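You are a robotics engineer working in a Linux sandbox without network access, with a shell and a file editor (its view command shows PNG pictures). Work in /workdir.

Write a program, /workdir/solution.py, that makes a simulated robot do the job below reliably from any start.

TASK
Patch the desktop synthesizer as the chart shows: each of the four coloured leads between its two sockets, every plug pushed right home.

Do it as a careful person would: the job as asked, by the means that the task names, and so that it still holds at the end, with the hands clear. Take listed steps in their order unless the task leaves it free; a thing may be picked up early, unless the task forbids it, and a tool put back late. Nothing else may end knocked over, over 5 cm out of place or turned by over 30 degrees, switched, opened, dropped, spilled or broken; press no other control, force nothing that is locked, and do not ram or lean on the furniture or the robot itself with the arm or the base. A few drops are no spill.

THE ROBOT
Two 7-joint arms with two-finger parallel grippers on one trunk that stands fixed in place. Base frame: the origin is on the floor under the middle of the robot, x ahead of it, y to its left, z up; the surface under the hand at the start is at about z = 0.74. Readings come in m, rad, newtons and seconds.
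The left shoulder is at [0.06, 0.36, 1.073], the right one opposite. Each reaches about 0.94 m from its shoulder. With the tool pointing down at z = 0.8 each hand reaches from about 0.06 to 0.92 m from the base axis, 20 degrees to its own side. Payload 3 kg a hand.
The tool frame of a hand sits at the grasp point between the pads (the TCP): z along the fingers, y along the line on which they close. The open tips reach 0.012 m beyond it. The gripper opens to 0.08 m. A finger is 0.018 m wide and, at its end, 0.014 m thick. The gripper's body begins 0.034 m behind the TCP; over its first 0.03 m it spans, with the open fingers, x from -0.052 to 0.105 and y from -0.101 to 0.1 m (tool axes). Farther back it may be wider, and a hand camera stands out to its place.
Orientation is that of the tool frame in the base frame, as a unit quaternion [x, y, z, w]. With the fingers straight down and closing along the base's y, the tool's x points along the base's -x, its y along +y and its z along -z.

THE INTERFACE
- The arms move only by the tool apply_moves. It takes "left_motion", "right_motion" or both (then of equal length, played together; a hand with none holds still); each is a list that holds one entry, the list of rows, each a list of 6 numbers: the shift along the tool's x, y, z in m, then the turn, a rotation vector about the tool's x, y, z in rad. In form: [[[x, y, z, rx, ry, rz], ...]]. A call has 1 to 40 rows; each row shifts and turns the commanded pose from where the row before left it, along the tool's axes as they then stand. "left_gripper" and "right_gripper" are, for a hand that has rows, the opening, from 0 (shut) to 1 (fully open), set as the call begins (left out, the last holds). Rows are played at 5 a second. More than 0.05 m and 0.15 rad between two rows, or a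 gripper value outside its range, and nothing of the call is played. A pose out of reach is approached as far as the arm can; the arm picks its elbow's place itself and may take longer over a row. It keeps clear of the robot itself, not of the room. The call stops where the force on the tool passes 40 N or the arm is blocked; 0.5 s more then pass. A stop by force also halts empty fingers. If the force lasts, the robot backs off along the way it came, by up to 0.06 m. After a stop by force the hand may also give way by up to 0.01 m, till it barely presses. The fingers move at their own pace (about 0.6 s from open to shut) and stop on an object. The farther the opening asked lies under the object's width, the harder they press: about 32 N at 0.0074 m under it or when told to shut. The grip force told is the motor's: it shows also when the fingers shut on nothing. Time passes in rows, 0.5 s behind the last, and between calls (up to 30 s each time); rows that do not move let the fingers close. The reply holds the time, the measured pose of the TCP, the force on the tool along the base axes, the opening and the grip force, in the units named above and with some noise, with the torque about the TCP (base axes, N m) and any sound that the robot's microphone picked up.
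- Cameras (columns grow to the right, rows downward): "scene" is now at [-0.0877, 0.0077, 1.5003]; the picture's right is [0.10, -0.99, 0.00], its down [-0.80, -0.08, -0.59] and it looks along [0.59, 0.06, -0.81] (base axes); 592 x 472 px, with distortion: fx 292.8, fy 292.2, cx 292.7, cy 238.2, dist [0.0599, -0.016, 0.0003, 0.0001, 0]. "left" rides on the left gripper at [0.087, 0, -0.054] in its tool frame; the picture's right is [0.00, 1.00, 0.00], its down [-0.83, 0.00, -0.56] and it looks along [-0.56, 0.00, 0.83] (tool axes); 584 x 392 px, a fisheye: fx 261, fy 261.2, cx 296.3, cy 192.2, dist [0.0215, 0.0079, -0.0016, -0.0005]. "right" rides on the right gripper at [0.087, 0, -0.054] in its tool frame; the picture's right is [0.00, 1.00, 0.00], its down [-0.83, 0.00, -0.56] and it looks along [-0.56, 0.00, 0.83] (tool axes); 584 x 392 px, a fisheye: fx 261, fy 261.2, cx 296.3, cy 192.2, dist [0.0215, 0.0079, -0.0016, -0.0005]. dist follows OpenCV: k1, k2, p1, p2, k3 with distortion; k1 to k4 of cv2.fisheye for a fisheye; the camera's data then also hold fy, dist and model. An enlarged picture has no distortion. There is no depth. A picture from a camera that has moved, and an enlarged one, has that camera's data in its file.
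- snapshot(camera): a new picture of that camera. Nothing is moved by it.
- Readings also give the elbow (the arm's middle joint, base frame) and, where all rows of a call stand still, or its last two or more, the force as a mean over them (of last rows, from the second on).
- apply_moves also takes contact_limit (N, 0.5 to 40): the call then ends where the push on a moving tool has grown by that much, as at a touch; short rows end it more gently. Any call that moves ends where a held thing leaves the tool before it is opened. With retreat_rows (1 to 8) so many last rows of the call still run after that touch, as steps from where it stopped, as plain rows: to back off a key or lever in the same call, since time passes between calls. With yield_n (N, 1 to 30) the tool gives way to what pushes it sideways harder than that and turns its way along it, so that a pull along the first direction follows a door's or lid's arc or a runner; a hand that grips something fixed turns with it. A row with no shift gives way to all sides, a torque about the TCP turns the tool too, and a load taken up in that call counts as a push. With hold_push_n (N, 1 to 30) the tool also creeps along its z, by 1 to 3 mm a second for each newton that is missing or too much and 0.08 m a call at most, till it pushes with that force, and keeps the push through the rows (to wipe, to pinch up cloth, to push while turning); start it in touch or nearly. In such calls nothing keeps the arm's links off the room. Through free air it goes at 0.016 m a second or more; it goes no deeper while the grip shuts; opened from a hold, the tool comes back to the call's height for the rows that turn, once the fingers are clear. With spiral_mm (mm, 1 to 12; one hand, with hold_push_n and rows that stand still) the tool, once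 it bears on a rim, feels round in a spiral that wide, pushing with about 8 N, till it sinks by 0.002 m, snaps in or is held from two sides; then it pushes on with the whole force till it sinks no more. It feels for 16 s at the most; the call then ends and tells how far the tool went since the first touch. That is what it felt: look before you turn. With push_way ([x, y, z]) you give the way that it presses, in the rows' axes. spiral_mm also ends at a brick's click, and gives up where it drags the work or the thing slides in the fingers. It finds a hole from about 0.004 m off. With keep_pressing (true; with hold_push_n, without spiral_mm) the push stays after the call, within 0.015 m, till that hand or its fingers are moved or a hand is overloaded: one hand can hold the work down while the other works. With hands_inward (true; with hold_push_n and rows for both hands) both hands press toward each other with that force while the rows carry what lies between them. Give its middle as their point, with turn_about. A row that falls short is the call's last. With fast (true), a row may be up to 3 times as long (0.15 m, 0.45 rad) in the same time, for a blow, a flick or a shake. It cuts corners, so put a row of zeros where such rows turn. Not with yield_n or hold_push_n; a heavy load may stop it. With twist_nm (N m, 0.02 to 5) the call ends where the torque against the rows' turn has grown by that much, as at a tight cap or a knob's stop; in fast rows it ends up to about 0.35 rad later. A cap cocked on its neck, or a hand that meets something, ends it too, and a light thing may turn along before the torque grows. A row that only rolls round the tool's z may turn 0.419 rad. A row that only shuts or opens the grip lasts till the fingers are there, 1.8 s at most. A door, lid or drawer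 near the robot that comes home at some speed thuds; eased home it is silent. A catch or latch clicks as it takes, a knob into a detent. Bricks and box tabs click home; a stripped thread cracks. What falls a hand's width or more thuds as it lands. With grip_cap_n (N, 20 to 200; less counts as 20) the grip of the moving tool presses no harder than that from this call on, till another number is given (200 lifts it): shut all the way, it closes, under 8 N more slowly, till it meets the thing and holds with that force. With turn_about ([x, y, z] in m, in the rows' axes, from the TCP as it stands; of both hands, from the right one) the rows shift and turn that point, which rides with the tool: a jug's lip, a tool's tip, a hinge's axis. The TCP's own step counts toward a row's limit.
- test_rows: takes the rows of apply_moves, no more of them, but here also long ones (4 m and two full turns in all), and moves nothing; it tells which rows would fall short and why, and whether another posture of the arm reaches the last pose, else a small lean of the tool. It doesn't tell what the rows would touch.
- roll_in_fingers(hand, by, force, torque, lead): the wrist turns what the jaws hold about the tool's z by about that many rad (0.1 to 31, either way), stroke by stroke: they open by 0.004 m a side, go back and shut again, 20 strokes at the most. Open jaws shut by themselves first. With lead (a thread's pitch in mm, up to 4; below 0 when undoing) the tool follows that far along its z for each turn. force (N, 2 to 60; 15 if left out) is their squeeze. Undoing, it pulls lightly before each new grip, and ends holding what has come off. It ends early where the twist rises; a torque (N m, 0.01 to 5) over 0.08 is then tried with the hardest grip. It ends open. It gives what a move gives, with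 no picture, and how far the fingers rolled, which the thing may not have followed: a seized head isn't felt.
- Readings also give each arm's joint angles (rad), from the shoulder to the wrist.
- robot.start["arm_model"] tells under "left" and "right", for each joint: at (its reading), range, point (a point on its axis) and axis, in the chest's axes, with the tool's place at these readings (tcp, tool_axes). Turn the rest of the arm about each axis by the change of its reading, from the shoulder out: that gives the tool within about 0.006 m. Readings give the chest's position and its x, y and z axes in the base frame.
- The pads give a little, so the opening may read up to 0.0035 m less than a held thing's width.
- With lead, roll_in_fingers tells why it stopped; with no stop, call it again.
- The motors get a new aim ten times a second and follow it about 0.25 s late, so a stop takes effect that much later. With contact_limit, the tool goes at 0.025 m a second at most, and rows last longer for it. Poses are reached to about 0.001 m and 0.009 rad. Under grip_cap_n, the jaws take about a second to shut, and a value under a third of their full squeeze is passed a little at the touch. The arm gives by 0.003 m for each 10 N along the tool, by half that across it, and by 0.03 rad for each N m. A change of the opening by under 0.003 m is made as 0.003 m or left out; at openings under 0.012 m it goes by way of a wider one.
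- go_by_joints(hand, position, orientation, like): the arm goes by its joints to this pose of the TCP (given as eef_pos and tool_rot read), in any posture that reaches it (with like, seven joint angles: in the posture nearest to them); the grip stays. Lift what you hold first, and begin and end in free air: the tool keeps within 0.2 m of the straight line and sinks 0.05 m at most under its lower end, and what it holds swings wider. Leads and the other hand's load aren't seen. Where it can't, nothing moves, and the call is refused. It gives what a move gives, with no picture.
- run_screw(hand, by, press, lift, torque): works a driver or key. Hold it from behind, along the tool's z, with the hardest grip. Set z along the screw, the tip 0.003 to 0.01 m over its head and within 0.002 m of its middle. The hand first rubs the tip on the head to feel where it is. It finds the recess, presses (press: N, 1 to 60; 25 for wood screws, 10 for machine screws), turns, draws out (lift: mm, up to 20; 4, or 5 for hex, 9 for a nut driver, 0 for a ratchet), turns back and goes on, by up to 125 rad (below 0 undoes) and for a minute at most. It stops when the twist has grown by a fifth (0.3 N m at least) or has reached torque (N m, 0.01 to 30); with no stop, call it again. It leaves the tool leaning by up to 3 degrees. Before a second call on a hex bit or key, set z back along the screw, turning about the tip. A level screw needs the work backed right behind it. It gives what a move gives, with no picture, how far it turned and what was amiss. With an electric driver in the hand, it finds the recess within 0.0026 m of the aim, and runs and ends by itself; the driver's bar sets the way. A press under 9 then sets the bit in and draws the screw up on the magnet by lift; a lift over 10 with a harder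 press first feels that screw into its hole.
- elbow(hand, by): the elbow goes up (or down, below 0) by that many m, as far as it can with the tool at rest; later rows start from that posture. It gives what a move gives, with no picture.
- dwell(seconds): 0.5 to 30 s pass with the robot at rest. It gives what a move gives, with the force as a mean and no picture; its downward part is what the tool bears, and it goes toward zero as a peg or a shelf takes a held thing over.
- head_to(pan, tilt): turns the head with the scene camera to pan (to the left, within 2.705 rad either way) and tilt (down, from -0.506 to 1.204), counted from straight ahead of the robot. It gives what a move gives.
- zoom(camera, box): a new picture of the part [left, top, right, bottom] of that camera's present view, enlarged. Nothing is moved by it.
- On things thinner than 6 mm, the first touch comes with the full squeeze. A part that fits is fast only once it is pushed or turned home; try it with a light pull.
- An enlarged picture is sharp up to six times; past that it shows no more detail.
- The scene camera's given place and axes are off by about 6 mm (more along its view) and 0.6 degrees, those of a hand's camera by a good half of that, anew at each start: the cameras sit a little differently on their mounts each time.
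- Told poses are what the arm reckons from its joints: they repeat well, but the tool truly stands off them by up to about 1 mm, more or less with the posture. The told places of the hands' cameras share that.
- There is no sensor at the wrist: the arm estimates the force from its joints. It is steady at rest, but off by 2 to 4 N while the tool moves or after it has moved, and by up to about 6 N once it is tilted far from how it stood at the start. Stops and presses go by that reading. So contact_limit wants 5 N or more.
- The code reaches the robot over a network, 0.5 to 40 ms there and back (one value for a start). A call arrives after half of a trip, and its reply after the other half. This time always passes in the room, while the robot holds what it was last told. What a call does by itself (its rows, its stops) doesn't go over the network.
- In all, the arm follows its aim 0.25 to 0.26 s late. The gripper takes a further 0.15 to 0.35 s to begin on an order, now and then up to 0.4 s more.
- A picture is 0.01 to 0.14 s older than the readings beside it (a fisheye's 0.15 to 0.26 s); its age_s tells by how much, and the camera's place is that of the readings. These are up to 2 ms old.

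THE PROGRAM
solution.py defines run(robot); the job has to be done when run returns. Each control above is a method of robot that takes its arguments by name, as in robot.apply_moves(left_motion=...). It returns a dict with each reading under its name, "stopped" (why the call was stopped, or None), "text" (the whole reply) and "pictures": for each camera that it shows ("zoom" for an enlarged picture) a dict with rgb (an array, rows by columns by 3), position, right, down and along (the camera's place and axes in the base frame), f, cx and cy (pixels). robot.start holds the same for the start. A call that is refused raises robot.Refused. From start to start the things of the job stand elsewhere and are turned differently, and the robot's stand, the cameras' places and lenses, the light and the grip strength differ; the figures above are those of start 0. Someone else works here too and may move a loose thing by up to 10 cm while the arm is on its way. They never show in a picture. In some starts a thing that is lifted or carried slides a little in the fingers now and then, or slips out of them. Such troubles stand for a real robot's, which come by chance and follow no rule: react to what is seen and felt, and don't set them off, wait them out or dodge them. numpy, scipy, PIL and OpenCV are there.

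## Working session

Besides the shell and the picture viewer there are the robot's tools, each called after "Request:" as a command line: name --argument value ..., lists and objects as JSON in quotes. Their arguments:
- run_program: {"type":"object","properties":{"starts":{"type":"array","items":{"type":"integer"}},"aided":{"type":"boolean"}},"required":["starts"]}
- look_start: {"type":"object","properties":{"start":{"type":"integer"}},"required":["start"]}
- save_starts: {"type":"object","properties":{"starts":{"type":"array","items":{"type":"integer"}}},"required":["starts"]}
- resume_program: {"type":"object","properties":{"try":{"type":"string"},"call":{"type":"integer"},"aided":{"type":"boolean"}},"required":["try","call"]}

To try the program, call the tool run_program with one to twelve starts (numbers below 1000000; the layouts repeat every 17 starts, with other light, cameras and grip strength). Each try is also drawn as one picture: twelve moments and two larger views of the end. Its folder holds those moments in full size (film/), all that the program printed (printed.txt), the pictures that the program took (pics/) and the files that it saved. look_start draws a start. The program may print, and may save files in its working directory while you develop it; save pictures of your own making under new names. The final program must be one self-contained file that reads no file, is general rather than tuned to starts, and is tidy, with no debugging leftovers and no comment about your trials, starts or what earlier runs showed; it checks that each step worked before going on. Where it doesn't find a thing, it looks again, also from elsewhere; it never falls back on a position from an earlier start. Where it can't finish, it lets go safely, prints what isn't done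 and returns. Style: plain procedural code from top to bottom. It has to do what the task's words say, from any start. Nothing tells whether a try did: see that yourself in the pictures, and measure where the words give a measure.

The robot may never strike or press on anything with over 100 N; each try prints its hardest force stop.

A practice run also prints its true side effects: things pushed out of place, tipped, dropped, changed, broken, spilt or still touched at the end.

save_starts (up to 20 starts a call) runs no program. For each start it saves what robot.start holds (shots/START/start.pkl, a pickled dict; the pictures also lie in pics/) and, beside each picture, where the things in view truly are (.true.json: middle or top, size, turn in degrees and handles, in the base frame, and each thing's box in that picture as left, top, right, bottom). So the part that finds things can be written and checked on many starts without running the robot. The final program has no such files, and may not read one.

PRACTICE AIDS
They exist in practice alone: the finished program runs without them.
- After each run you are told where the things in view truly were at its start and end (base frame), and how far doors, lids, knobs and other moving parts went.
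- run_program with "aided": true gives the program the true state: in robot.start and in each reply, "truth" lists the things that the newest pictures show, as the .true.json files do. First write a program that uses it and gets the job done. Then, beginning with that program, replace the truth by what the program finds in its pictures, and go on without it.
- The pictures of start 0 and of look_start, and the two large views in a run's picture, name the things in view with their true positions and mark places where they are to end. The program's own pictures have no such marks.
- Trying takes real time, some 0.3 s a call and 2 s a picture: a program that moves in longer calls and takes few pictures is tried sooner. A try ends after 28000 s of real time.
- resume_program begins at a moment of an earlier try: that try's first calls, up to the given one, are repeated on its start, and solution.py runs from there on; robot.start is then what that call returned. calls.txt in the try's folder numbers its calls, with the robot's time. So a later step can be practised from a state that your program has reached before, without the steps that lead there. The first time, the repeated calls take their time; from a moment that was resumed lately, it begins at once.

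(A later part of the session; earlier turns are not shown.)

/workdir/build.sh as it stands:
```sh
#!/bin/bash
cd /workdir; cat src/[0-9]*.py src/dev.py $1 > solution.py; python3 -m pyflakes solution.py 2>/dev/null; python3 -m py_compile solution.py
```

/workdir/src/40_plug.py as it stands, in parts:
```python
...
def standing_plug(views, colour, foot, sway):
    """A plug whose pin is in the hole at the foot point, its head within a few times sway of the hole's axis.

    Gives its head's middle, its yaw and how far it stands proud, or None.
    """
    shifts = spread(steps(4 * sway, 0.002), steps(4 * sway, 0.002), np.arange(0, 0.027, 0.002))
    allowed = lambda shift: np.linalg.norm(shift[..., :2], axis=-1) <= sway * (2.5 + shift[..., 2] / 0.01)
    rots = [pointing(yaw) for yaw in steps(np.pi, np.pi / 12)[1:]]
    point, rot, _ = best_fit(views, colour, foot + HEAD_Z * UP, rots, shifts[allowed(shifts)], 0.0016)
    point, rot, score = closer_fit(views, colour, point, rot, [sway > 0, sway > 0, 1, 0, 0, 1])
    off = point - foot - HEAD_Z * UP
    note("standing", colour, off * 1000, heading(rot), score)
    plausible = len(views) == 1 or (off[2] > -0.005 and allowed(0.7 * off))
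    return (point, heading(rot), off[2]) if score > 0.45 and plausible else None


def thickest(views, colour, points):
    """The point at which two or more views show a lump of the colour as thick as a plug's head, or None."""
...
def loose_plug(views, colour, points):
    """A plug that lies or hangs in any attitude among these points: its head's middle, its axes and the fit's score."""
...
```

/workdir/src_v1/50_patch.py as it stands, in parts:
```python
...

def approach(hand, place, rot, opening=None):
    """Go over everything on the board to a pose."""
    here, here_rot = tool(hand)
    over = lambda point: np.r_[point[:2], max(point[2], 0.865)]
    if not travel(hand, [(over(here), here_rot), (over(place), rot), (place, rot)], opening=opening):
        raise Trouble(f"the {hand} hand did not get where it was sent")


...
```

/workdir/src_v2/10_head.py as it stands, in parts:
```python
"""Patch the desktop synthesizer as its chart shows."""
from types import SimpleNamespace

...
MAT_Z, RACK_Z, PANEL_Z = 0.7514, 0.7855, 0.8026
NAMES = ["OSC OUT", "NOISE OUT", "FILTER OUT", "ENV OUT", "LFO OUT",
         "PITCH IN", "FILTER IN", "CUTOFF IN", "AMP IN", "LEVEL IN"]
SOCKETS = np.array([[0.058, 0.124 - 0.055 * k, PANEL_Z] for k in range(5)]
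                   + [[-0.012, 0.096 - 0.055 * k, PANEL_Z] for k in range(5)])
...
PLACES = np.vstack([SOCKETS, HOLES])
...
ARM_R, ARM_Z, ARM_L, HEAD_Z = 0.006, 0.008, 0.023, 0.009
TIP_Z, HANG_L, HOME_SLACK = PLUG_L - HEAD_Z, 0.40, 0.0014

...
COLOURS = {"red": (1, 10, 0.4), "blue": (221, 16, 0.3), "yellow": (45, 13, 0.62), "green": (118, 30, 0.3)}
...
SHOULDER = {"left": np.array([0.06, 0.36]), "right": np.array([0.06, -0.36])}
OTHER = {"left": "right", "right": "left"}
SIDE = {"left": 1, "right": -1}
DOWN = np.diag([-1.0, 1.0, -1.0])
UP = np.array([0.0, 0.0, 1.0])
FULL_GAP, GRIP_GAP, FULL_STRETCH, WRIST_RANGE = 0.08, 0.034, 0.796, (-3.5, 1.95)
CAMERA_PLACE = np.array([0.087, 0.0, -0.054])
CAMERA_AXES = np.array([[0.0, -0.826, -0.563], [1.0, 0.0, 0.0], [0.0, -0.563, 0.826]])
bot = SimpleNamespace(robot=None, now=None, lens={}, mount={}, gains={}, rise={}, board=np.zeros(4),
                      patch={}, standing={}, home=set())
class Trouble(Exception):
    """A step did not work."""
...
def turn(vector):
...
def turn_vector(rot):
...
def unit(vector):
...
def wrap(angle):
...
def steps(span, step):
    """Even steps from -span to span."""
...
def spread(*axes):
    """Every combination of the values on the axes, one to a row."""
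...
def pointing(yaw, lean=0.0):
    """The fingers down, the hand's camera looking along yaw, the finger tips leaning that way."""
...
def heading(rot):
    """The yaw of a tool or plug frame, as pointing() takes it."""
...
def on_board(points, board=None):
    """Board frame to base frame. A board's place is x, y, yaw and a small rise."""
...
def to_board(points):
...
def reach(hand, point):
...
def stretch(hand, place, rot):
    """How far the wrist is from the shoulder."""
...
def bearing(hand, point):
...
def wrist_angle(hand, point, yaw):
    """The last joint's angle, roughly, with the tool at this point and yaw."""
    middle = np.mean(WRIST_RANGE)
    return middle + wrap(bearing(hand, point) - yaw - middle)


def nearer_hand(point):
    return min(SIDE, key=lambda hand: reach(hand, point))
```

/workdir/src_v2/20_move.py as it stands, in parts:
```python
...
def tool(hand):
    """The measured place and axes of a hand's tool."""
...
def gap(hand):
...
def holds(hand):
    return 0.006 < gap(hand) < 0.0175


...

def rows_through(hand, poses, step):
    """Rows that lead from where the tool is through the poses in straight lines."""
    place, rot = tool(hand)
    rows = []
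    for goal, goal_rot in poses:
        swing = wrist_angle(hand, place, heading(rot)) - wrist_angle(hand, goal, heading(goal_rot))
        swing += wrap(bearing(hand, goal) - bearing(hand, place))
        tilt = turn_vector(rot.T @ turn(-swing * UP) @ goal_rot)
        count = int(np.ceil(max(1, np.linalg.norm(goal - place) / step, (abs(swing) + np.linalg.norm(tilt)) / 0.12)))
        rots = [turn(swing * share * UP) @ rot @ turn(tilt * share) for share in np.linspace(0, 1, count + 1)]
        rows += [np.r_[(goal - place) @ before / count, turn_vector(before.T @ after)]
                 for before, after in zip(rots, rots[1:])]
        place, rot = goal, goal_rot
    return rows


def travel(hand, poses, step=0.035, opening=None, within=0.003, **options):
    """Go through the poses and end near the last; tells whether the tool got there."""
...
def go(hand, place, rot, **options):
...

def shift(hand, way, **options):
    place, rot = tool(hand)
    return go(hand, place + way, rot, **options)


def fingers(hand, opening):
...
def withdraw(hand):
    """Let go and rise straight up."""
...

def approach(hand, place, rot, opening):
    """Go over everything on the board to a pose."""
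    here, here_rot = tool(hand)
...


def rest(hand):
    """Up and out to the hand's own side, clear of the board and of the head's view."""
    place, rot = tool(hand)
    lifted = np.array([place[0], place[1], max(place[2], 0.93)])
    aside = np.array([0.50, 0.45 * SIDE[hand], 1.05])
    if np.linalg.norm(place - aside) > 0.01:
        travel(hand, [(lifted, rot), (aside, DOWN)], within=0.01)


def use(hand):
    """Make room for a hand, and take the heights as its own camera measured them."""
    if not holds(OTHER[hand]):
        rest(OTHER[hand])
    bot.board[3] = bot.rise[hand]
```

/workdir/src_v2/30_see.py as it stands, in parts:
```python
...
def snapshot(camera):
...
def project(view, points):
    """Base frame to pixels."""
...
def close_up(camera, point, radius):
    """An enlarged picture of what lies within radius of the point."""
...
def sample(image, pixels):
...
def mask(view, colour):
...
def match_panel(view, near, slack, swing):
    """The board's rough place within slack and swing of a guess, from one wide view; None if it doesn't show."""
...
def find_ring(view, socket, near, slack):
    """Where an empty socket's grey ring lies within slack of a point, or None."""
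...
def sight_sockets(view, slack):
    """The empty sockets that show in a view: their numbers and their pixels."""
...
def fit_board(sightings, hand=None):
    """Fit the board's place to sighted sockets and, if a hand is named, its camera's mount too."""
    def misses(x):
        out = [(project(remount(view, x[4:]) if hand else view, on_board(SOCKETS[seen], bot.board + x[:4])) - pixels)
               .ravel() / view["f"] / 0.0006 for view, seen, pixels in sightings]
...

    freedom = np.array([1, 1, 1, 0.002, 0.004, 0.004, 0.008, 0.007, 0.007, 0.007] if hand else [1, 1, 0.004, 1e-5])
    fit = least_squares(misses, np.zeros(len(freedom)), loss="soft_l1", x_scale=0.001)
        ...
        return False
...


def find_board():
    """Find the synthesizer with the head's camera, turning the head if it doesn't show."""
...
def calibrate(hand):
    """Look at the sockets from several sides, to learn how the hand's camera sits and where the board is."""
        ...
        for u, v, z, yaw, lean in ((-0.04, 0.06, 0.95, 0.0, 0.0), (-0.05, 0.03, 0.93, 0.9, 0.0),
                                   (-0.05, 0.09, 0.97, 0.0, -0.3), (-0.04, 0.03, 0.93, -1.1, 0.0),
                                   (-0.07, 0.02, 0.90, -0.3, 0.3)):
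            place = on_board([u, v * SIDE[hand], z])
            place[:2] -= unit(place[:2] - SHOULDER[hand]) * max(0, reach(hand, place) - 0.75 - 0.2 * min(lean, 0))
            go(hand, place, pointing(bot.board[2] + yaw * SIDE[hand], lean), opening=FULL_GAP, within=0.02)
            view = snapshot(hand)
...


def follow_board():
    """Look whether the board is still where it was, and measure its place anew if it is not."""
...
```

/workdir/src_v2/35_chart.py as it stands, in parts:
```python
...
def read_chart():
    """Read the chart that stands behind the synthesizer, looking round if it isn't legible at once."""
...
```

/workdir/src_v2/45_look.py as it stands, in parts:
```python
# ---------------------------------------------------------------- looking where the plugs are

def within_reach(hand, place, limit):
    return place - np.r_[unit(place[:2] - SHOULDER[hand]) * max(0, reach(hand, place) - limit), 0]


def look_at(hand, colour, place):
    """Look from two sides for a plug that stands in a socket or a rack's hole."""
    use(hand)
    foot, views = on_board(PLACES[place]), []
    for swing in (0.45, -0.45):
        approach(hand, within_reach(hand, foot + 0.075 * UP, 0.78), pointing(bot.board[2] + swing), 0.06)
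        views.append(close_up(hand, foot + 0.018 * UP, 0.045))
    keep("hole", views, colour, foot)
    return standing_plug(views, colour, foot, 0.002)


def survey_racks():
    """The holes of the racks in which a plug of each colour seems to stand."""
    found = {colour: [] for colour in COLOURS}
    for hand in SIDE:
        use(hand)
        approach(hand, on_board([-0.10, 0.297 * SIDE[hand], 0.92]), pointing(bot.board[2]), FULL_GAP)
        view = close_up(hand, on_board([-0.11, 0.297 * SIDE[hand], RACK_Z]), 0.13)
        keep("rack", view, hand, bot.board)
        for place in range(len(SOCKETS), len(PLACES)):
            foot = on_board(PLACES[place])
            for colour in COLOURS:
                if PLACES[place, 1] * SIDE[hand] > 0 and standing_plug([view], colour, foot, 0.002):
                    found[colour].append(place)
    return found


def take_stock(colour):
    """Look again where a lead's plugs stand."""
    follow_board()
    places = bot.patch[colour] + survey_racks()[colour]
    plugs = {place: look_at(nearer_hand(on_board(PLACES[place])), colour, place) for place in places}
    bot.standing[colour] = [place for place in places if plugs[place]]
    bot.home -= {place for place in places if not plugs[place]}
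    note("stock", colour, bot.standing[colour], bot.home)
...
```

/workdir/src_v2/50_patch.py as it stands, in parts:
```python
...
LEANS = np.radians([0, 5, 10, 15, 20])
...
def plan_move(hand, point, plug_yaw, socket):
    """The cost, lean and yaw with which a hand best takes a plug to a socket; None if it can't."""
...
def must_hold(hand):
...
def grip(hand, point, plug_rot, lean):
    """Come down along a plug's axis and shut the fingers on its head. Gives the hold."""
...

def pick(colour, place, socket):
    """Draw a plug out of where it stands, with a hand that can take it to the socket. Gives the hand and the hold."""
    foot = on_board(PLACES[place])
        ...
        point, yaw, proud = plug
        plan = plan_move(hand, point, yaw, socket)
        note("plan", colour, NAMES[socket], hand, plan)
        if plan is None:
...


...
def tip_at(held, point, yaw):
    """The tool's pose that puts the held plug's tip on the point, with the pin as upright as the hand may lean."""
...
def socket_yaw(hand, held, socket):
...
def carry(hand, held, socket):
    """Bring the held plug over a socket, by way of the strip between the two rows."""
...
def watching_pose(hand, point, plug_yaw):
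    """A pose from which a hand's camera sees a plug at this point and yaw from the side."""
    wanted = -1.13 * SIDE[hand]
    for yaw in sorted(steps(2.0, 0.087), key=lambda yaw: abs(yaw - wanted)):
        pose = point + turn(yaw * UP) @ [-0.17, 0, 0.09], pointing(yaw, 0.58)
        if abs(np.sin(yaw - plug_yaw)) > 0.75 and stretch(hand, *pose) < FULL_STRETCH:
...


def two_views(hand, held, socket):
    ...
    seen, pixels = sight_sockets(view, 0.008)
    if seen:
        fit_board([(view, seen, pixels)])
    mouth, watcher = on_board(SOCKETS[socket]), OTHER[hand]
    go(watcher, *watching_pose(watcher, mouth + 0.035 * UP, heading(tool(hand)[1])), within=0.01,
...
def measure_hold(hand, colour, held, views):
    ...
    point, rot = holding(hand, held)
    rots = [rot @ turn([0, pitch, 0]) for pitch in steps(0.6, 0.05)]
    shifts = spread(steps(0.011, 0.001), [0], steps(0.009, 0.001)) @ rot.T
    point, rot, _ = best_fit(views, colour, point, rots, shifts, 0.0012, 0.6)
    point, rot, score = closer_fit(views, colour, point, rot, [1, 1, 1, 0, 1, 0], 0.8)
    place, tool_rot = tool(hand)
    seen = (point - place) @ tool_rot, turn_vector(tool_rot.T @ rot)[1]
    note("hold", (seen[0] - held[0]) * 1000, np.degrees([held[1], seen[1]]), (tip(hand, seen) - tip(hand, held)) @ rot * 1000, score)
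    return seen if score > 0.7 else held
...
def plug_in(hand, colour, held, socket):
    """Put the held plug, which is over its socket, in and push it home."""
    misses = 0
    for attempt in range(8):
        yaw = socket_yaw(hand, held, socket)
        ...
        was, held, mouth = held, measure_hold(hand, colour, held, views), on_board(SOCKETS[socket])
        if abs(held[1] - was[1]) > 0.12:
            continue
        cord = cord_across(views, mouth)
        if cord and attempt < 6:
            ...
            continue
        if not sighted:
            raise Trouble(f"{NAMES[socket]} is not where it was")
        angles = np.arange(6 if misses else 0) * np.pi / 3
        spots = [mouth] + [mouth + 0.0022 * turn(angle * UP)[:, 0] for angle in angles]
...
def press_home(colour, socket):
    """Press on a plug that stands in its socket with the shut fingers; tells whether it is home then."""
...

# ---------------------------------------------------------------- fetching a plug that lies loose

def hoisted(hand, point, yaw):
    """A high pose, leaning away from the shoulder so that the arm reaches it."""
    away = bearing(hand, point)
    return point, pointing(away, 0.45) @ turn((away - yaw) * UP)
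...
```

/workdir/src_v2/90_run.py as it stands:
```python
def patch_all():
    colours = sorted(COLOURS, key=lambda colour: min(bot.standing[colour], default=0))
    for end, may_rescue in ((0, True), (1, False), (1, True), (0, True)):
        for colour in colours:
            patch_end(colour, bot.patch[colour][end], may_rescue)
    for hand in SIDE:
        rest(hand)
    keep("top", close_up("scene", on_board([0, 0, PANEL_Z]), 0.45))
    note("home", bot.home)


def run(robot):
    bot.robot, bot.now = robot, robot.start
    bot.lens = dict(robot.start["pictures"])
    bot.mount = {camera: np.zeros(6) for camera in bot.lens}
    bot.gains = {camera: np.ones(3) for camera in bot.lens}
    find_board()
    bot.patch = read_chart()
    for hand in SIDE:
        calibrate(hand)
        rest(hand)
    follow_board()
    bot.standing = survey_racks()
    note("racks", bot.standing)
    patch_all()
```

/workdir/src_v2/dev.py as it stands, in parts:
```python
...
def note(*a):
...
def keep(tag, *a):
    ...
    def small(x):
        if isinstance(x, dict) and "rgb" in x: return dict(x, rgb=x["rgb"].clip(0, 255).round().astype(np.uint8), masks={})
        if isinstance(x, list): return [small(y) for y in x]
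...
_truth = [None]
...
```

```bash
cd /workdir && python3 - <<'E'
def sub(p,a,b,cnt=1):
    s=open(p).read(); assert s.count(a)>=1,(p,a); open(p,'w').write(s.replace(a,b) if cnt==0 else s.replace(a,b,cnt))
def between(p,a,b,new):
    s=open(p).read(); i=s.index(a); j=s.index(b,i) if b else len(s); open(p,'w').write(s[:i]+new+s[j:])
H='src/10_head.py'
sub(H,'PLUG_L - HEAD_Z, 0.40, 0.0014','PLUG_L - HEAD_Z, 0.40, 0.002')
sub(H,'middle + wrap(bearing(hand, point) - yaw - middle)','middle + wrap(SIDE[hand] * (yaw - bearing(hand, point)) - middle)')
sub(H,'''CAMERA_PLACE =''','''EASY_POSTURE = [-0.2, 0.15, 0.0, 2.0, 0.0, 1.0, -0.2]
CAMERA_PLACE =''')
sub(H,'''def nearer_hand(point):''','''def within_reach(hand, place, limit):
    return place - np.r_[unit(place[:2] - SHOULDER[hand]) * max(0, reach(hand, place) - limit), 0]


def nearer_hand(point):''')
M='src/20_move.py'
sub(M,'0.006 < gap(hand) < 0.0175','0.002 < gap(hand) < 0.02')
sub(M,'''        swing = wrist_angle(hand, place, heading(rot)) - wrist_angle(hand, goal, heading(goal_rot))
''','''        swing = SIDE[hand] * (wrist_angle(hand, goal, heading(goal_rot)) - wrist_angle(hand, place, heading(rot)))
''')
sub(M,'def approach(hand, place, rot, opening):','def approach(hand, place, rot, opening=None):')
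between(M,'def rest(hand):','def use(hand):','''def rest(hand):
    """Up and out to the hand's own side, with the elbow brought back up if it has wandered off."""
    place, rot = tool(hand)
    aside = np.array([0.62, 0.48 * SIDE[hand], 1.03])
    if np.linalg.norm(place - aside) > 0.01:
        travel(hand, [(np.r_[place[:2], max(place[2], 0.93)], rot), (aside, DOWN)], within=0.01)
        if abs(bot.now[hand + "_joint angles"][2]) > 0.4:
            with suppress(bot.robot.Refused):
                bot.now = bot.robot.go_by_joints(hand=hand, position=aside.tolist(), orientation=[0, 1, 0, 0],
                                                 like=EASY_POSTURE)


''')
sub(H,'from types import','from contextlib import suppress\nfrom types import')
C='src/30_see.py'
sub(C,'(-0.05, 0.09, 0.97, 0.0, -0.3)','(-0.05, 0.16, 0.97, -0.3, -0.3)')
sub(C,'''            place = on_board([u, v * SIDE[hand], z])
            place[:2] -= unit(place[:2] - SHOULDER[hand]) * max(0, reach(hand, place) - 0.75 - 0.2 * min(lean, 0))
''','''            place = within_reach(hand, on_board([u, v * SIDE[hand], z]), 0.75 + 0.2 * min(lean, 0))
''')
between(C,'def follow_board():',None,'''def follow_board(hand):
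    """Look whether the board is still where it was, and take its new place if it is not."""
    use(hand)
    for back in (0.05, 0.2):
        approach(hand, within_reach(hand, on_board([-back, 0.05 * SIDE[hand], 0.98]), 0.75), pointing(bot.board[2]))
        view = snapshot(hand)
        board = match_panel(view, bot.board, 0.12, 0.35)
        if board is not None:
            if np.linalg.norm(board[:2] - bot.board[:2]) > 0.012 or abs(board[2] - bot.board[2]) > 0.05:
                bot.board = board
            fit_board([(view, *sight_sockets(view, 0.015))])
            return
    raise Trouble("the synthesizer is no longer where it was")


''')
sub(C,'''    def misses(x):
        out =''','''    def misses(x):
        out =''')
sub(C,'''    freedom = np.array([1, 1, 1, 0.002''','''    if not any(seen for _, seen, _ in sightings):
        return False
    freedom = np.array([1, 1, 1, 0.002''')
P='src/40_plug.py'
sub(P,'''    shifts = spread(steps(4 * sway''','''    around = foot + HEAD_Z * UP + spread(*[steps(0.012, 0.004)] * 3)
    if min(sample(mask(view, colour), project(view, around[:, None])).mean() for view in views) < 0.04:
        return None
    shifts = spread(steps(4 * sway''')
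sub(P,'''    plausible = len(views) == 1 or (off[2] > -0.005 and allowed(0.7 * off))
    return (point, heading(rot), off[2]) if score > 0.45 and plausible else None''','''    return (point, heading(rot), off[2]) if score > 0.45 and off[2] > -0.006 and allowed(0.7 * off) else None''')
open('src/45_look.py','w').write('''# ---------------------------------------------------------------- looking where the plugs are

def look_from(hand, place, swings, points, radius):
    """For each point, close views of it with the tool at one place but turned this way and that."""
    use(hand)
    views = []
    for swing in swings:
        approach(hand, within_reach(hand, place, 0.78), pointing(bot.board[2] + swing), 0.06)
        views.append([close_up(hand, point, radius) for point in points])
    return list(zip(*views))


def look_at(hand, colour, place):
    """Look for a plug that stands in a socket or a rack's hole, from other sides too if it doesn't show at once."""
    foot = on_board(PLACES[place])
    for height, swings in ((0.075, (0.45, -0.45)), (0.1, (1.0, 0.0)), (0.1, (0.0, -1.0))):
        views, = look_from(hand, foot + height * UP, swings, [foot + 0.018 * UP], 0.045)
        keep("hole", list(views), colour, foot)
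        plug = standing_plug(views, colour, foot, 0.002)
        if plug or (place < len(SOCKETS) and any(find_ring(view, place, foot, 0.006) is not None for view in views)):
            return plug
    return None


def survey_racks():
    """The holes of the racks in which the plugs of each colour stand."""
    found = {colour: [] for colour in COLOURS}
    for hand in SIDE:
        holes = [place for place in range(len(SOCKETS), len(PLACES)) if PLACES[place, 1] * SIDE[hand] > 0]
        middle = on_board(PLACES[holes].mean(axis=0))
        views, = look_from(hand, middle + 0.13 * UP, (0.4, -0.4), [middle], 0.13)
        keep("rack", list(views), hand, bot.board)
        for colour in COLOURS:
            found[colour] += [place for place in holes if standing_plug(views, colour, on_board(PLACES[place]), 0.002)]
    return found


def take_stock(colour):
    """Look again where a lead's plugs stand."""
    follow_board(nearer_hand(bot.board))
    bot.standing[colour] = survey_racks()[colour]
    for socket in bot.patch[colour]:
        if look_at(nearer_hand(on_board(SOCKETS[socket])), colour, socket):
            bot.standing[colour].append(socket)
        else:
            bot.home.discard(socket)
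    note("stock", colour, bot.standing[colour], bot.home)


def look_over():
    """Look once more at the plugs that were pushed home, and strike off those that don't show as home."""
    for hand in SIDE:
        plugs = [(colour, socket) for colour, pair in bot.patch.items() for socket in pair
                 if socket in bot.home and SOCKETS[socket, 1] * SIDE[hand] > 0]
        feet = [on_board(SOCKETS[socket]) for _, socket in plugs]
        shown = look_from(hand, on_board([0.01, 0.06 * SIDE[hand], 0.92]), (0.45, -0.45), feet, 0.045)
        for (colour, socket), foot, views in zip(plugs, feet, shown):
            keep("last", list(views), colour, foot)
            plug = standing_plug(views, colour, foot, 0.002)
            if plug is None or plug[2] > HOME_SLACK:
                bot.home.discard(socket)


def lying_plugs(colour):
    """Where the plugs of a lead lie that stand in no hole, as far as they show."""
    points = spread(np.arange(-0.36, 0.2, 0.004), steps(0.48, 0.004), np.arange(MAT_Z - 0.004, PANEL_Z + 0.035, 0.006))
    points = on_board(points[(abs(points[:, 0]) > 0.1) | (abs(points[:, 1]) > 0.172) | (points[:, 2] > PANEL_Z)])
    standing = [on_board(PLACES[place]) + HEAD_Z * UP for place in bot.standing[colour]]
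    views, lying = [], []
    for back in (0.0, 0.13):
        for hand in SIDE:
            use(hand)
            for u, v, yaw in ((-0.10, 0.12, 0.0), (-0.04, 0.33, -0.5), (-0.10, 0.22, 0.6)):
                rot = pointing(bot.board[2] + yaw * SIDE[hand], -0.2)
                approach(hand, on_board([u - back, v * SIDE[hand], 1.0]), rot, FULL_GAP)
                views.append(snapshot(hand))
        keep("lying", views, colour, bot.board, bot.standing)
        while len(standing + lying) < 2:
            for head in standing + lying:
                points = points[np.linalg.norm(points - head, axis=1) > 0.026]
            point = thickest(views, colour, points)
            if point is None:
                break
            lying.append(point)
        if lying:
            break
    return lying


def hanging_plug(hand, colour, near, facing):
    """Look from three sides for a plug that hangs near a point: its head's middle, its axes and the fit's score."""
    views = []
    for yaw in facing * np.array([1.35, 0.6, 1.0]):
        go(hand, near + turn(yaw * UP) @ [-0.2, 0, 0.11], pointing(yaw, 0.55), opening=FULL_GAP, within=0.02)
        views.append(close_up(hand, near, 0.15))
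    keep("hanging", views, colour, near)
    return loose_plug(views, colour, near + spread(steps(0.13, 0.003), steps(0.13, 0.003), steps(0.07, 0.003)))


''')
Q='src/50_patch.py'
sub(Q,'''def pick(colour, place, socket):
    """Draw a plug out of where it stands, with a hand that can take it to the socket. Gives the hand and the hold."""''','''def pick(colour, place, sockets):
    """Draw a plug out of where it stands, with a hand that can take it to its socket. Gives the hand and the hold."""''')
sub(Q,'''        plan = plan_move(hand, point, yaw, socket)
        note("plan", colour, NAMES[socket], hand, plan)''','''        plan = plan_move(hand, point, yaw, sockets[hand])
        note("plan", colour, NAMES[sockets[hand]], hand, plan)''')
sub(Q,'''        pose = point + turn(yaw * UP) @ [-0.17, 0, 0.09], pointing(yaw, 0.58)''','''        pose = point + turn(yaw * UP) @ [-0.17, 0.045 * SIDE[hand] * holds(hand), 0.09], pointing(yaw, 0.58)''')
sub(Q,'''sees a plug at this point and yaw from the side."""''','''sees a plug at this point and yaw from the side, past what the hand holds."""''')
sub(Q,'''    if seen:
        fit_board([(view, seen, pixels)])
''','''    fit_board([(view, seen, pixels)])
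''')
sub(Q,'''    rots = [rot @ turn([0, pitch, 0]) for pitch in steps(0.6, 0.05)]''','''    rots = [rot @ turn([0, pitch, 0]) for pitch in steps(2.4, 0.08)]''')
sub(Q,'''rot, [1, 1, 1, 0, 1, 0], 0.8)
    place, tool_rot = tool(hand)
    seen = (point - place) @ tool_rot, turn_vector(tool_rot.T @ rot)[1]
''','''rot, [1, 1, 1, 0, 1, 1], 0.8)
    place, tool_rot = tool(hand)
    seen = (point - place) @ tool_rot, np.arctan2(*(rot[:, 2] @ tool_rot)[[0, 2]])
''')
sub(Q,'''    """Put the held plug, which is over its socket, in and push it home."""
    misses = 0
''','''    """Take the held plug to a socket, put it in and push it home."""
    misses, followed = 0, False
    carry(hand, held, socket)
''')
sub(Q,'''        if abs(held[1] - was[1]) > 0.12:
            continue
''','''        if not -0.7 < held[1] < 0.65:
            raise Trouble("the plug has turned too far in the fingers")
        if not sighted and not followed:
            follow_board(hand)
            carry(hand, held, socket)
            followed = True
            continue
        if abs(held[1] - was[1]) > 0.12:
            continue
''')
sub(Q,'''        if not sighted:
            raise Trouble(f"{NAMES[socket]} is not where it was")
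''','')
between(Q,'def hoisted(',None,'''def take_lying(colour, lying):
    """Pinch one of the lying plugs anyhow, as a handle to lift the lead by. Gives the hand."""
    for near in sorted(lying, key=lambda point: -point[2]):
        hand = nearer_hand(near)
        views, = look_from(hand, np.r_[near[:2], 0.89], (0.8, 0.0, -0.8), [near], 0.06)
        keep("loose", list(views), colour, near)
        point, rot, score = loose_plug(views, colour, near + spread(*[steps(0.014, 0.002)] * 3))
        for axis, along in ((rot[:, 2], 0.021), (-rot[:, 0], 0.019), (rot[:, 2], 0.0)) if score > 0.6 else ():
            target, yaw = point + along * axis, np.arctan2(axis[1], axis[0])
            yaw = min(yaw, yaw + np.pi, key=lambda yaw: abs(wrist_angle(hand, target, yaw) + 0.4))
            if abs(axis[2]) > 0.75 or stretch(hand, target, pointing(yaw)) > FULL_STRETCH + 0.01:
                continue
            approach(hand, target + 0.035 * UP, pointing(yaw), 0.028)
            if not go(hand, target + 0.005 * UP, pointing(yaw), step=0.004, contact_limit=7):
                shift(hand, 0.001 * UP)
            if tool(hand)[0][2] < target[2] + 0.011:
                fingers(hand, 0.0)
                shift(hand, 0.04 * UP, contact_limit=12)
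                note("pinched", gap(hand))
                if holds(hand):
                    return hand
            withdraw(hand)
    raise Trouble(f"no lying {colour} plug can be taken")


def hoist(hand, lying):
    """Raise the held end of a lead over its lying plug until that hangs free."""
    rot = pointing(bot.board[2])
    above = within_reach(hand, np.r_[lying[:2] + 0.05 * rot[:2, 0], HANDOVER[2] + HANG_L], HIGH_REACH)
    shift(hand, max(0, 0.93 - tool(hand)[0][2]) * UP, step=0.02, contact_limit=12)
    raised = travel(hand, [(np.r_[above[:2], 1.0], rot), (above, rot)], within=0.02, contact_limit=12)
    must_hold(hand)
    if not raised:
        raise Trouble("the lead is caught")


def take_hanging(holder, colour, socket):
    """Turn the hanging plug's head to the free hand, which takes it. Gives that hand's hold."""
    hand, yaw = OTHER[holder], heading(tool(holder)[1])
    spot, facing = HANDOVER * [1, SIDE[holder], 1], 1.6 * SIDE[holder]
    offset = 0.04 * turn(yaw * UP)[:, 0] - HANG_L * UP
    plan = plan_move(hand, spot, bot.board[2], socket)
    for _ in range(6):
        go(holder, within_reach(holder, spot - offset, HIGH_REACH), pointing(yaw), step=0.012, within=0.02)
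        bot.now = bot.robot.dwell(seconds=12)
        must_hold(holder)
        point, rot, score = hanging_plug(hand, colour, tool(holder)[0] + offset, facing)
        swing = 0.8
        if score > 0.6:
            offset = point - tool(holder)[0]
            swing = wrap(facing - np.arctan2(rot[1, 2], rot[0, 2]))
        if score > 0.9 and abs(swing) < 0.5 and np.linalg.norm(point - spot) < 0.09 and point[2] > spot[2] - 0.03:
            try:
                return grip(hand, point, rot, plan[1] if plan else LEANS[-1])
            except Trouble as trouble:
                note("TROUBLE", trouble)
                shift(hand, -0.08 * rot[:, 2])
        shift(hand, turn(facing * UP) @ [-0.08, 0, 0], within=0.02)
        angle = wrist_angle(holder, spot, yaw + swing)
        swing -= SIDE[holder] * (angle - np.clip(angle, *WRIST_RANGE))
        yaw, offset = yaw + swing, turn(swing * UP) @ offset
    raise Trouble(f"the hanging {colour} plug cannot be taken")


def rescue(colour):
    """Patch a lead with a plug that lies loose: lifted by its other end it hangs, and the free hand can take it."""
    shares = [dict(zip(SIDE, pair)) for pair in (bot.patch[colour], bot.patch[colour][::-1])]
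    sockets = min(shares, key=lambda share: max(reach(hand, on_board(SOCKETS[share[hand]])) for hand in SIDE))
    lying = lying_plugs(colour)
    if bot.standing[colour]:
        holder, held = pick(colour, bot.standing[colour][0], sockets)
    else:
        holder, held = take_lying(colour, lying), None
    hand, place = OTHER[holder], tool(holder)[0]
    try:
        hoist(holder, max(lying, key=lambda point: np.linalg.norm(point - place), default=place))
        other_held = take_hanging(holder, colour, sockets[hand])
        yaw = socket_yaw(hand, other_held, sockets[hand])
        beside, rot = watching_pose(holder, on_board(SOCKETS[sockets[hand]]), yaw)
        go(holder, np.r_[beside[0], np.clip(beside[1], -0.36, 0.36), 1.12], rot, step=0.025, within=0.02)
        use(hand)
        plug_in(hand, colour, other_held, sockets[hand])
    except Trouble as trouble:
        note("TROUBLE", trouble)
        let_go(hand)
    if held is None:
        let_go(holder)
    else:
        must_hold(holder)
        use(holder)
        plug_in(holder, colour, held, sockets[holder])


# ---------------------------------------------------------------- the job

def let_go(hand):
    """Set down what a hand holds and take the hand away."""
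    if holds(hand):
        place, rot = tool(hand)
        go(hand, np.r_[place[:2], np.clip(place[2], 0.88, 0.93)], pointing(heading(rot)), within=0.02)
        shift(hand, -0.18 * UP, contact_limit=7)
        withdraw(hand)
    rest(hand)


def patch_end(colour, socket, may_rescue):
    """Get a plug of this colour home in the socket, from wherever the lead's plugs are."""
    unsure = False
    for _ in range(6):
        try:
            if unsure:
                take_stock(colour)
            standing, unsure = bot.standing[colour], False
            if socket in bot.home or (len(standing) < 2 and not may_rescue):
                return
            if len(standing) < 2:
                rescue(colour)
            elif socket in standing and press_home(colour, socket):
                bot.home.add(socket)
            else:
                source = socket if socket in standing else max(set(standing) - bot.home)
                hand, held = pick(colour, source, dict.fromkeys(SIDE, socket))
                plug_in(hand, colour, held, socket)
        except Trouble as trouble:
            note("TROUBLE", trouble)
            unsure = True
            for hand in SIDE:
                let_go(hand)
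            keep("top", close_up("scene", on_board([0, 0, PANEL_Z]), 0.45))
            note("lies", [(to_board(t["centre"]), t["tilt"]) for t in _truth[0] or [] if t["name"] == colour + " angled plug"])

''')
sub(Q,'''# ---------------------------------------------------------------- fetching a plug that lies loose
''','''# ---------------------------------------------------------------- fetching a plug that lies loose

HANDOVER, HIGH_REACH = np.array([0.52, 0.13, 0.96]), 0.61

''')
open('src/90_run.py','w').write('''
def patch_all():
    """Outputs first, then inputs, the inner leads before the outer; so the cords keep off the sockets still wanted."""
    colours = sorted(COLOURS, key=lambda colour: min(bot.standing[colour], default=0) // 2)
    for end, may_rescue in ((0, True), (1, False), (1, True), (0, True)):
        for colour in colours:
            patch_end(colour, bot.patch[colour][end], may_rescue)
    for _ in range(2):
        before = set(bot.home)
        look_over()
        note("looked over", before - bot.home)
        if bot.home == before:
            break
        for colour in colours:
            for socket in before & set(bot.patch[colour]):
                patch_end(colour, socket, True)


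def run(robot):
    bot.robot, bot.now = robot, robot.start
    bot.lens = dict(robot.start["pictures"])
    bot.mount = {camera: np.zeros(6) for camera in bot.lens}
    bot.gains = {camera: np.ones(3) for camera in bot.lens}
    try:
        find_board()
        bot.patch = read_chart()
        for hand in SIDE:
            calibrate(hand)
            rest(hand)
        bot.standing = survey_racks()
        note("racks", bot.standing)
        patch_all()
    except (Trouble, robot.Refused) as trouble:
        print("Stopped:", trouble)
    for hand in SIDE:
        let_go(hand)
    keep("top", close_up("scene", on_board([0, 0, PANEL_Z]), 0.45))
    undone = [f"{colour} in {NAMES[socket]}" for colour, pair in bot.patch.items() for socket in pair
              if socket not in bot.home]
    print("Not done:", ", ".join(undone) or "any of the patch") if undone or not bot.patch else print("Patched.")
''')
E
./build.sh; sed -i 's/rgb=x\["rgb"\].clip/rgb=x["rgb"].clip/' src/dev.py; grep -n "def plug_in" -A48 src/50_patch.py
```

```text
206:def plug_in(hand, colour, held, socket):
207-    """Take the held plug to a socket, put it in and push it home."""
208-    misses, followed = 0, False
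209-    carry(hand, held, socket)
210-    for attempt in range(8):
211-        yaw = socket_yaw(hand, held, socket)
212-        go(hand, *tip_at(held, on_board(SOCKETS[socket]) + 0.013 * UP, yaw), step=0.012, contact_limit=10)
213-        *views, sighted = two_views(hand, held, socket)
214-        must_hold(hand)
215-        was, held, mouth = held, measure_hold(hand, colour, held, views), on_board(SOCKETS[socket])
216-        if not -0.7 < held[1] < 0.65:
217-            raise Trouble("the plug has turned too far in the fingers")
218-        if not sighted and not followed:
219-            follow_board(hand)
220-            carry(hand, held, socket)
221-            followed = True
222-            continue
223-        if abs(held[1] - was[1]) > 0.12:
224-            continue
225-        cord = cord_across(views, mouth)
226-        if cord and attempt < 6:
227-            sweep(hand, held, yaw, mouth, *cord)
228-            continue
229-        angles = np.arange(6 if misses else 0) * np.pi / 3
230-        spots = [mouth] + [mouth + 0.0022 * turn(angle * UP)[:, 0] for angle in angles]
231-        if not any(enter(hand, held, yaw, spot) for spot in spots):
232-            misses += 1
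233-            continue
234-        snapped = held[1] < 0.39 and any(push_down(hand, 30, rows=14, yield_n=3) for _ in range(2))
235-        note("pushed", snapped, (tip(hand, held) - mouth) * 1000, bot.now[hand + "_ft_force"])
236-        if snapped or held[1] >= 0.39 or attempt > 3:
237-            withdraw(hand)
238-            bot.standing[colour].append(socket)
239-            view = close_up(hand, mouth + 0.012 * UP, 0.04)
240-            keep("seated", view, colour, mouth)
241-            plug = standing_plug([view], colour, mouth, 0)
242-            if snapped and plug and plug[2] < HOME_SLACK:
243-                bot.home.add(socket)
244-            return
245-        shift(hand, (mouth[2] + 0.013 - tip(hand, held)[2]) * UP, step=0.012)
246-        must_hold(hand)
247-    raise Trouble(f"the {colour} plug does not go into {NAMES[socket]}")
248-
249-
250-def press_home(colour, socket):
251-    """Press on a plug that stands in its socket with the shut fingers; tells whether it is home then."""
252-    hand = nearer_hand(on_board(SOCKETS[socket]))
253-    for presses in (2, 1, 0):
254-        plug = look_at(hand, colour, socket)
```

```bash
cd /workdir && cat > ed.py <<'E'
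def sub(p,a,b,cnt=1):
    s=open(p).read(); assert s.count(a)>=1,(p,a); open(p,'w').write(s.replace(a,b) if cnt==0 else s.replace(a,b,cnt))
def between(p,a,b,new):
    s=open(p).read(); i=s.index(a); j=s.index(b,i) if b else len(s); open(p,'w').write(s[:i]+new+s[j:])
H,M,C,P,L,Q,R=['src/'+n+'.py' for n in '10_head 20_move 30_see 40_plug 45_look 50_patch 90_run'.split()]
E
python3 - <<'E'
from ed import *
sub(M,'def rows_through(hand, poses, step):','def rows_through(hand, poses, step, count=None):')
sub(M,'''        count = int(np.ceil(max(1, np.linalg.norm(goal - place) / step, (abs(swing) + np.linalg.norm(tilt)) / 0.12)))
        rots = [turn(swing * share * UP) @ rot @ turn(tilt * share) for share in np.linspace(0, 1, count + 1)]
        rows += [np.r_[(goal - place) @ before / count, turn_vector(before.T @ after)]''','''        needed = max(1, np.linalg.norm(goal - place) / step, (abs(swing) + np.linalg.norm(tilt)) / 0.12)
        shares = np.linspace(0, 1, (count or int(np.ceil(needed))) + 1)
        rots = [turn(swing * share * UP) @ rot @ turn(tilt * share) for share in shares]
        rows += [np.r_[(goal - place) @ before * shares[1], turn_vector(before.T @ after)]''')
sub(M,'def shift(hand, way','''def go_together(poses):
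    """Both hands at once, each to its pose."""
    bot.now = bot.robot.apply_moves(**{hand + "_motion": [np.array(rows_through(hand, [pose], 0.035, 40)).tolist()]
                                       for hand, pose in poses.items()})


def shift(hand, way''')
between(Q,'def rescue(colour):','# ------','''def rescue(colour):
    """Patch a lead with a plug that lies loose: lifted by its other end it hangs, and the free hand can take it."""
    shares = [dict(zip(SIDE, pair)) for pair in (bot.patch[colour], bot.patch[colour][::-1])]
    sockets = min(shares, key=lambda share: max(reach(hand, on_board(SOCKETS[share[hand]])) for hand in SIDE))
    lying = lying_plugs(colour)
    for place, foot in enumerate(on_board(PLACES)):
        if any(np.linalg.norm(point - foot - HEAD_Z * UP) < 0.014 for point in lying):
            if look_at(nearer_hand(foot), colour, place):
                bot.standing[colour].append(place)
                return
    if bot.standing[colour]:
        holder, held = pick(colour, bot.standing[colour][0], sockets)
    else:
        holder, held = take_lying(colour, lying), None
    hand, place = OTHER[holder], tool(holder)[0]
    try:
        hoist(holder, max(lying, key=lambda point: np.linalg.norm(point - place), default=place))
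        other_held = take_hanging(holder, colour, sockets[hand])
        mouth, yaw = on_board(SOCKETS[sockets[hand]]), socket_yaw(hand, other_held, sockets[hand])
        go_together({holder: watching_pose(holder, mouth + 0.14 * UP, yaw),
                     hand: tip_at(other_held, mouth + [-0.06, 0.02 * SIDE[hand], 0.09], yaw)})
        use(hand)
        plug_in(hand, colour, other_held, sockets[hand])
    finally:
        let_go(hand)
        if held is not None and holds(holder):
            use(holder)
            plug_in(holder, colour, held, sockets[holder])
        let_go(holder)


''')
sub(R,'default=0) // 2)','default=0))')
E
./build.sh; cat src/dev.py | sed -n '20,36p' >/dev/null
```

```text
(no output)
```

Request:
run_program --starts '[8,14,6,13]' --aided true

```text
start 8: the program ran to its end; ended at 4654 s after 2714 calls; force stops 2, the hardest at 62 N; side effects: none; picture: runs/024_start8/film.png
truly, at the start (base frame, m): red angled lead middle [0.734, 0.288, 0.766]; red angled plug middle [0.622, 0.31, 0.779], turned -89.0 degrees; red angled plug middle [0.623, 0.262, 0.779], turned -89.0 degrees; blue angled lead middle [0.732, 0.384, 0.766]; blue angled plug middle [0.621, 0.406, 0.779], turned -89.0 degrees; blue angled plug middle [0.622, 0.358, 0.779], turned -89.0 degrees; yellow angled lead middle [0.741, -0.216, 0.76]; yellow angled plug middle [0.638, -0.171, 0.759], turned 94.0 degrees; yellow angled plug middle [0.633, -0.236, 0.779], turned -89.0 degrees; green angled lead middle [0.745, -0.306, 0.766]; green angled plug middle [0.634, -0.284, 0.779], turned -89.0 degrees; green angled plug middle [0.635, -0.332, 0.779], turned -89.0 degrees; desktop synthesizer middle [0.726, 0.039, 0.782], turned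 -89.0 degrees; patching board middle [0.716, 0.038, 0.762], turned -89.0 degrees
truly, at the end (base frame, m): red angled lead middle [0.789, 0.192, 0.815]; red angled plug middle [0.8, 0.178, 0.797], turned -73.0 degrees; red angled plug middle [0.747, 0.082, 0.797], turned -78.0 degrees; blue angled lead middle [0.803, 0.08, 0.824]; blue angled plug middle [0.796, 0.06, 0.83], turned 101.0 degrees; blue angled plug middle [0.778, 0.19, 0.809], turned 175.0 degrees; yellow angled lead middle [0.783, 0.081, 0.808]; yellow angled plug middle [0.609, 0.114, 0.767], turned 102.0 degrees; yellow angled plug middle [0.831, 0.016, 0.798], turned -72.0 degrees; green angled lead middle [0.824, 0.002, 0.819]; green angled plug middle [0.736, 0.129, 0.797], turned -115.0 degrees; green angled plug middle [0.841, -0.039, 0.797], turned -77.0 degrees; order slip middle [0.82, 0.83, 0.88], its own corners [[0.715, 0.904, 0.88], [0.715, 0.756, 0.88], [0.925, 0.756, 0.88], [0.925, 0.904, 0.88]], 99% lying open
Not done: blue in FILTER OUT, blue in AMP IN, yellow in CUTOFF IN

start 14: the program ran to its end; ended at 980 s after 604 calls; force stops 1, the hardest at 40 N; side effects: none; picture: runs/024_start14/film.png
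truly, at the start (base frame, m): red angled lead middle [0.737, 0.178, 0.766]; red angled plug middle [0.626, 0.201, 0.779], turned -90.0 degrees; red angled plug middle [0.626, 0.154, 0.779], turned -90.0 degrees; blue angled lead middle [0.736, 0.274, 0.766]; blue angled plug middle [0.625, 0.297, 0.779], turned -90.0 degrees; blue angled plug middle [0.625, 0.25, 0.779], turned -90.0 degrees; yellow angled lead middle [0.732, -0.326, 0.76]; yellow angled plug middle [0.638, -0.267, 0.759], turned 87.0 degrees; yellow angled plug middle [0.629, -0.344, 0.779], turned -90.0 degrees; green angled lead middle [0.74, -0.416, 0.766]; green angled plug middle [0.629, -0.392, 0.779], turned -90.0 degrees; green angled plug middle [0.629, -0.44, 0.779], turned -90.0 degrees; desktop synthesizer middle [0.726, -0.071, 0.782], turned -90.0 degrees; patching board middle [0.716, -0.071, 0.762], turned -90.0 degrees
truly, at the end (base frame, m): red angled lead middle [0.771, 0.074, 0.814]; red angled plug middle [0.794, 0.055, 0.797], turned -83.0 degrees; red angled plug middle [0.725, -0.029, 0.797], turned -85.0 degrees; blue angled lead middle [0.856, -0.099, 0.804]; blue angled plug middle [0.795, -0.055, 0.797], turned -84.0 degrees; blue angled plug middle [0.725, -0.143, 0.797], turned -105.0 degrees; yellow angled lead middle [0.853, -0.058, 0.787]; yellow angled plug middle [0.725, -0.085, 0.797], turned -90.0 degrees; yellow angled plug middle [0.796, -0.112, 0.797], turned -95.0 degrees; green angled lead middle [0.82, -0.119, 0.813]; green angled plug middle [0.725, 0.025, 0.797], turned -88.0 degrees; green angled plug middle [0.796, -0.165, 0.797], turned -83.0 degrees; order slip middle [0.82, 0.73, 0.88], its own corners [[0.715, 0.804, 0.88], [0.715, 0.656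, 0.88], [0.925, 0.656, 0.88], [0.925, 0.804, 0.88]], 99% lying open
Patched.

start 6: the program ran to its end; ended at 2192 s after 1458 calls; force stops 0; side effects: none; picture: runs/024_start6/film.png
truly, at the start (base frame, m): red angled lead middle [0.737, 0.183, 0.766]; red angled plug middle [0.625, 0.207, 0.779], turned -90.0 degrees; red angled plug middle [0.626, 0.159, 0.779], turned -90.0 degrees; blue angled lead middle [0.736, 0.279, 0.766]; blue angled plug middle [0.625, 0.303, 0.779], turned -90.0 degrees; blue angled plug middle [0.625, 0.255, 0.779], turned -90.0 degrees; yellow angled lead middle [0.738, -0.315, 0.766]; yellow angled plug middle [0.627, -0.291, 0.779], turned -90.0 degrees; yellow angled plug middle [0.627, -0.339, 0.779], turned -90.0 degrees; green angled lead middle [0.738, -0.411, 0.766]; green angled plug middle [0.627, -0.387, 0.779], turned -90.0 degrees; green angled plug middle [0.627, -0.435, 0.779], turned -90.0 degrees; desktop synthesizer middle [0.725, -0.066, 0.782], turned -90.0 degrees; patching board middle [0.715, -0.066, 0.762], turned -90.0 degrees
truly, at the end (base frame, m): red angled lead middle [0.939, 0.016, 0.833]; red angled plug middle [0.938, 0.014, 0.797], turned -100.0 degrees; red angled plug middle [0.85, -0.051, 0.797], turned -103.0 degrees; blue angled lead middle [0.918, -0.052, 0.824]; blue angled plug middle [0.912, -0.092, 0.799], turned -96.0 degrees; blue angled plug middle [0.833, -0.154, 0.812], turned 15.0 degrees; yellow angled lead middle [0.909, -0.206, 0.813]; yellow angled plug middle [0.837, -0.104, 0.797], turned -104.0 degrees; yellow angled plug middle [0.899, -0.148, 0.797], turned -107.0 degrees; green angled lead middle [0.802, -0.198, 0.808]; green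 angled plug middle [0.665, -0.122, 0.759], turned -125.0 degrees; green angled plug middle [0.886, -0.2, 0.797], turned -100.0 degrees; order slip middle [0.82, 0.73, 0.88], its own corners [[0.715, 0.804, 0.88], [0.715, 0.656, 0.88], [0.925, 0.656, 0.88], [0.925, 0.804, 0.88]], 99% lying open
Not done: red in OSC OUT, blue in FILTER OUT, blue in AMP IN, green in PITCH IN

start 13: the program ran to its end; ended at 2039 s after 1327 calls; force stops 10, the hardest at 83 N; side effects: none; picture: runs/024_start13/film.png
truly, at the start (base frame, m): red angled lead middle [0.742, 0.339, 0.766]; red angled plug middle [0.631, 0.363, 0.779], turned -90.0 degrees; red angled plug middle [0.631, 0.315, 0.779], turned -90.0 degrees; blue angled lead middle [0.742, 0.435, 0.766]; blue angled plug middle [0.631, 0.459, 0.779], turned -90.0 degrees; blue angled plug middle [0.631, 0.411, 0.779], turned -90.0 degrees; yellow angled lead middle [0.742, -0.159, 0.766]; yellow angled plug middle [0.631, -0.135, 0.779], turned -90.0 degrees; yellow angled plug middle [0.631, -0.183, 0.779], turned -90.0 degrees; green angled lead middle [0.742, -0.255, 0.766]; green angled plug middle [0.631, -0.231, 0.779], turned -90.0 degrees; green angled plug middle [0.631, -0.279, 0.779], turned -90.0 degrees; desktop synthesizer middle [0.73, 0.09, 0.782], turned -90.0 degrees; patching board middle [0.72, 0.09, 0.762], turned -90.0 degrees
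truly, at the end (base frame, m): red angled lead middle [0.794, 0.225, 0.823]; red angled plug middle [0.799, 0.21, 0.797], turned -88.0 degrees; red angled plug middle [0.726, 0.128, 0.797], turned -94.0 degrees; blue angled lead middle [0.796, 0.098, 0.803]; blue angled plug middle [0.796, 0.1, 0.797], turned -87.0 degrees; blue angled plug middle [0.723, 0.02, 0.797], turned -85.0 degrees; yellow angled lead middle [0.756, 0.064, 0.848]; yellow angled plug middle [0.716, 0.062, 0.798], turned -168.0 degrees; yellow angled plug middle [0.776, 0.035, 0.798], turned 143.0 degrees; green angled lead middle [0.758, 0.013, 0.821]; green angled plug middle [0.618, 0.033, 0.778], turned -17.0 degrees; green angled plug middle [0.793, 0.004, 0.811], turned -79.0 degrees
Not done: green in LFO OUT, green in PITCH IN
```

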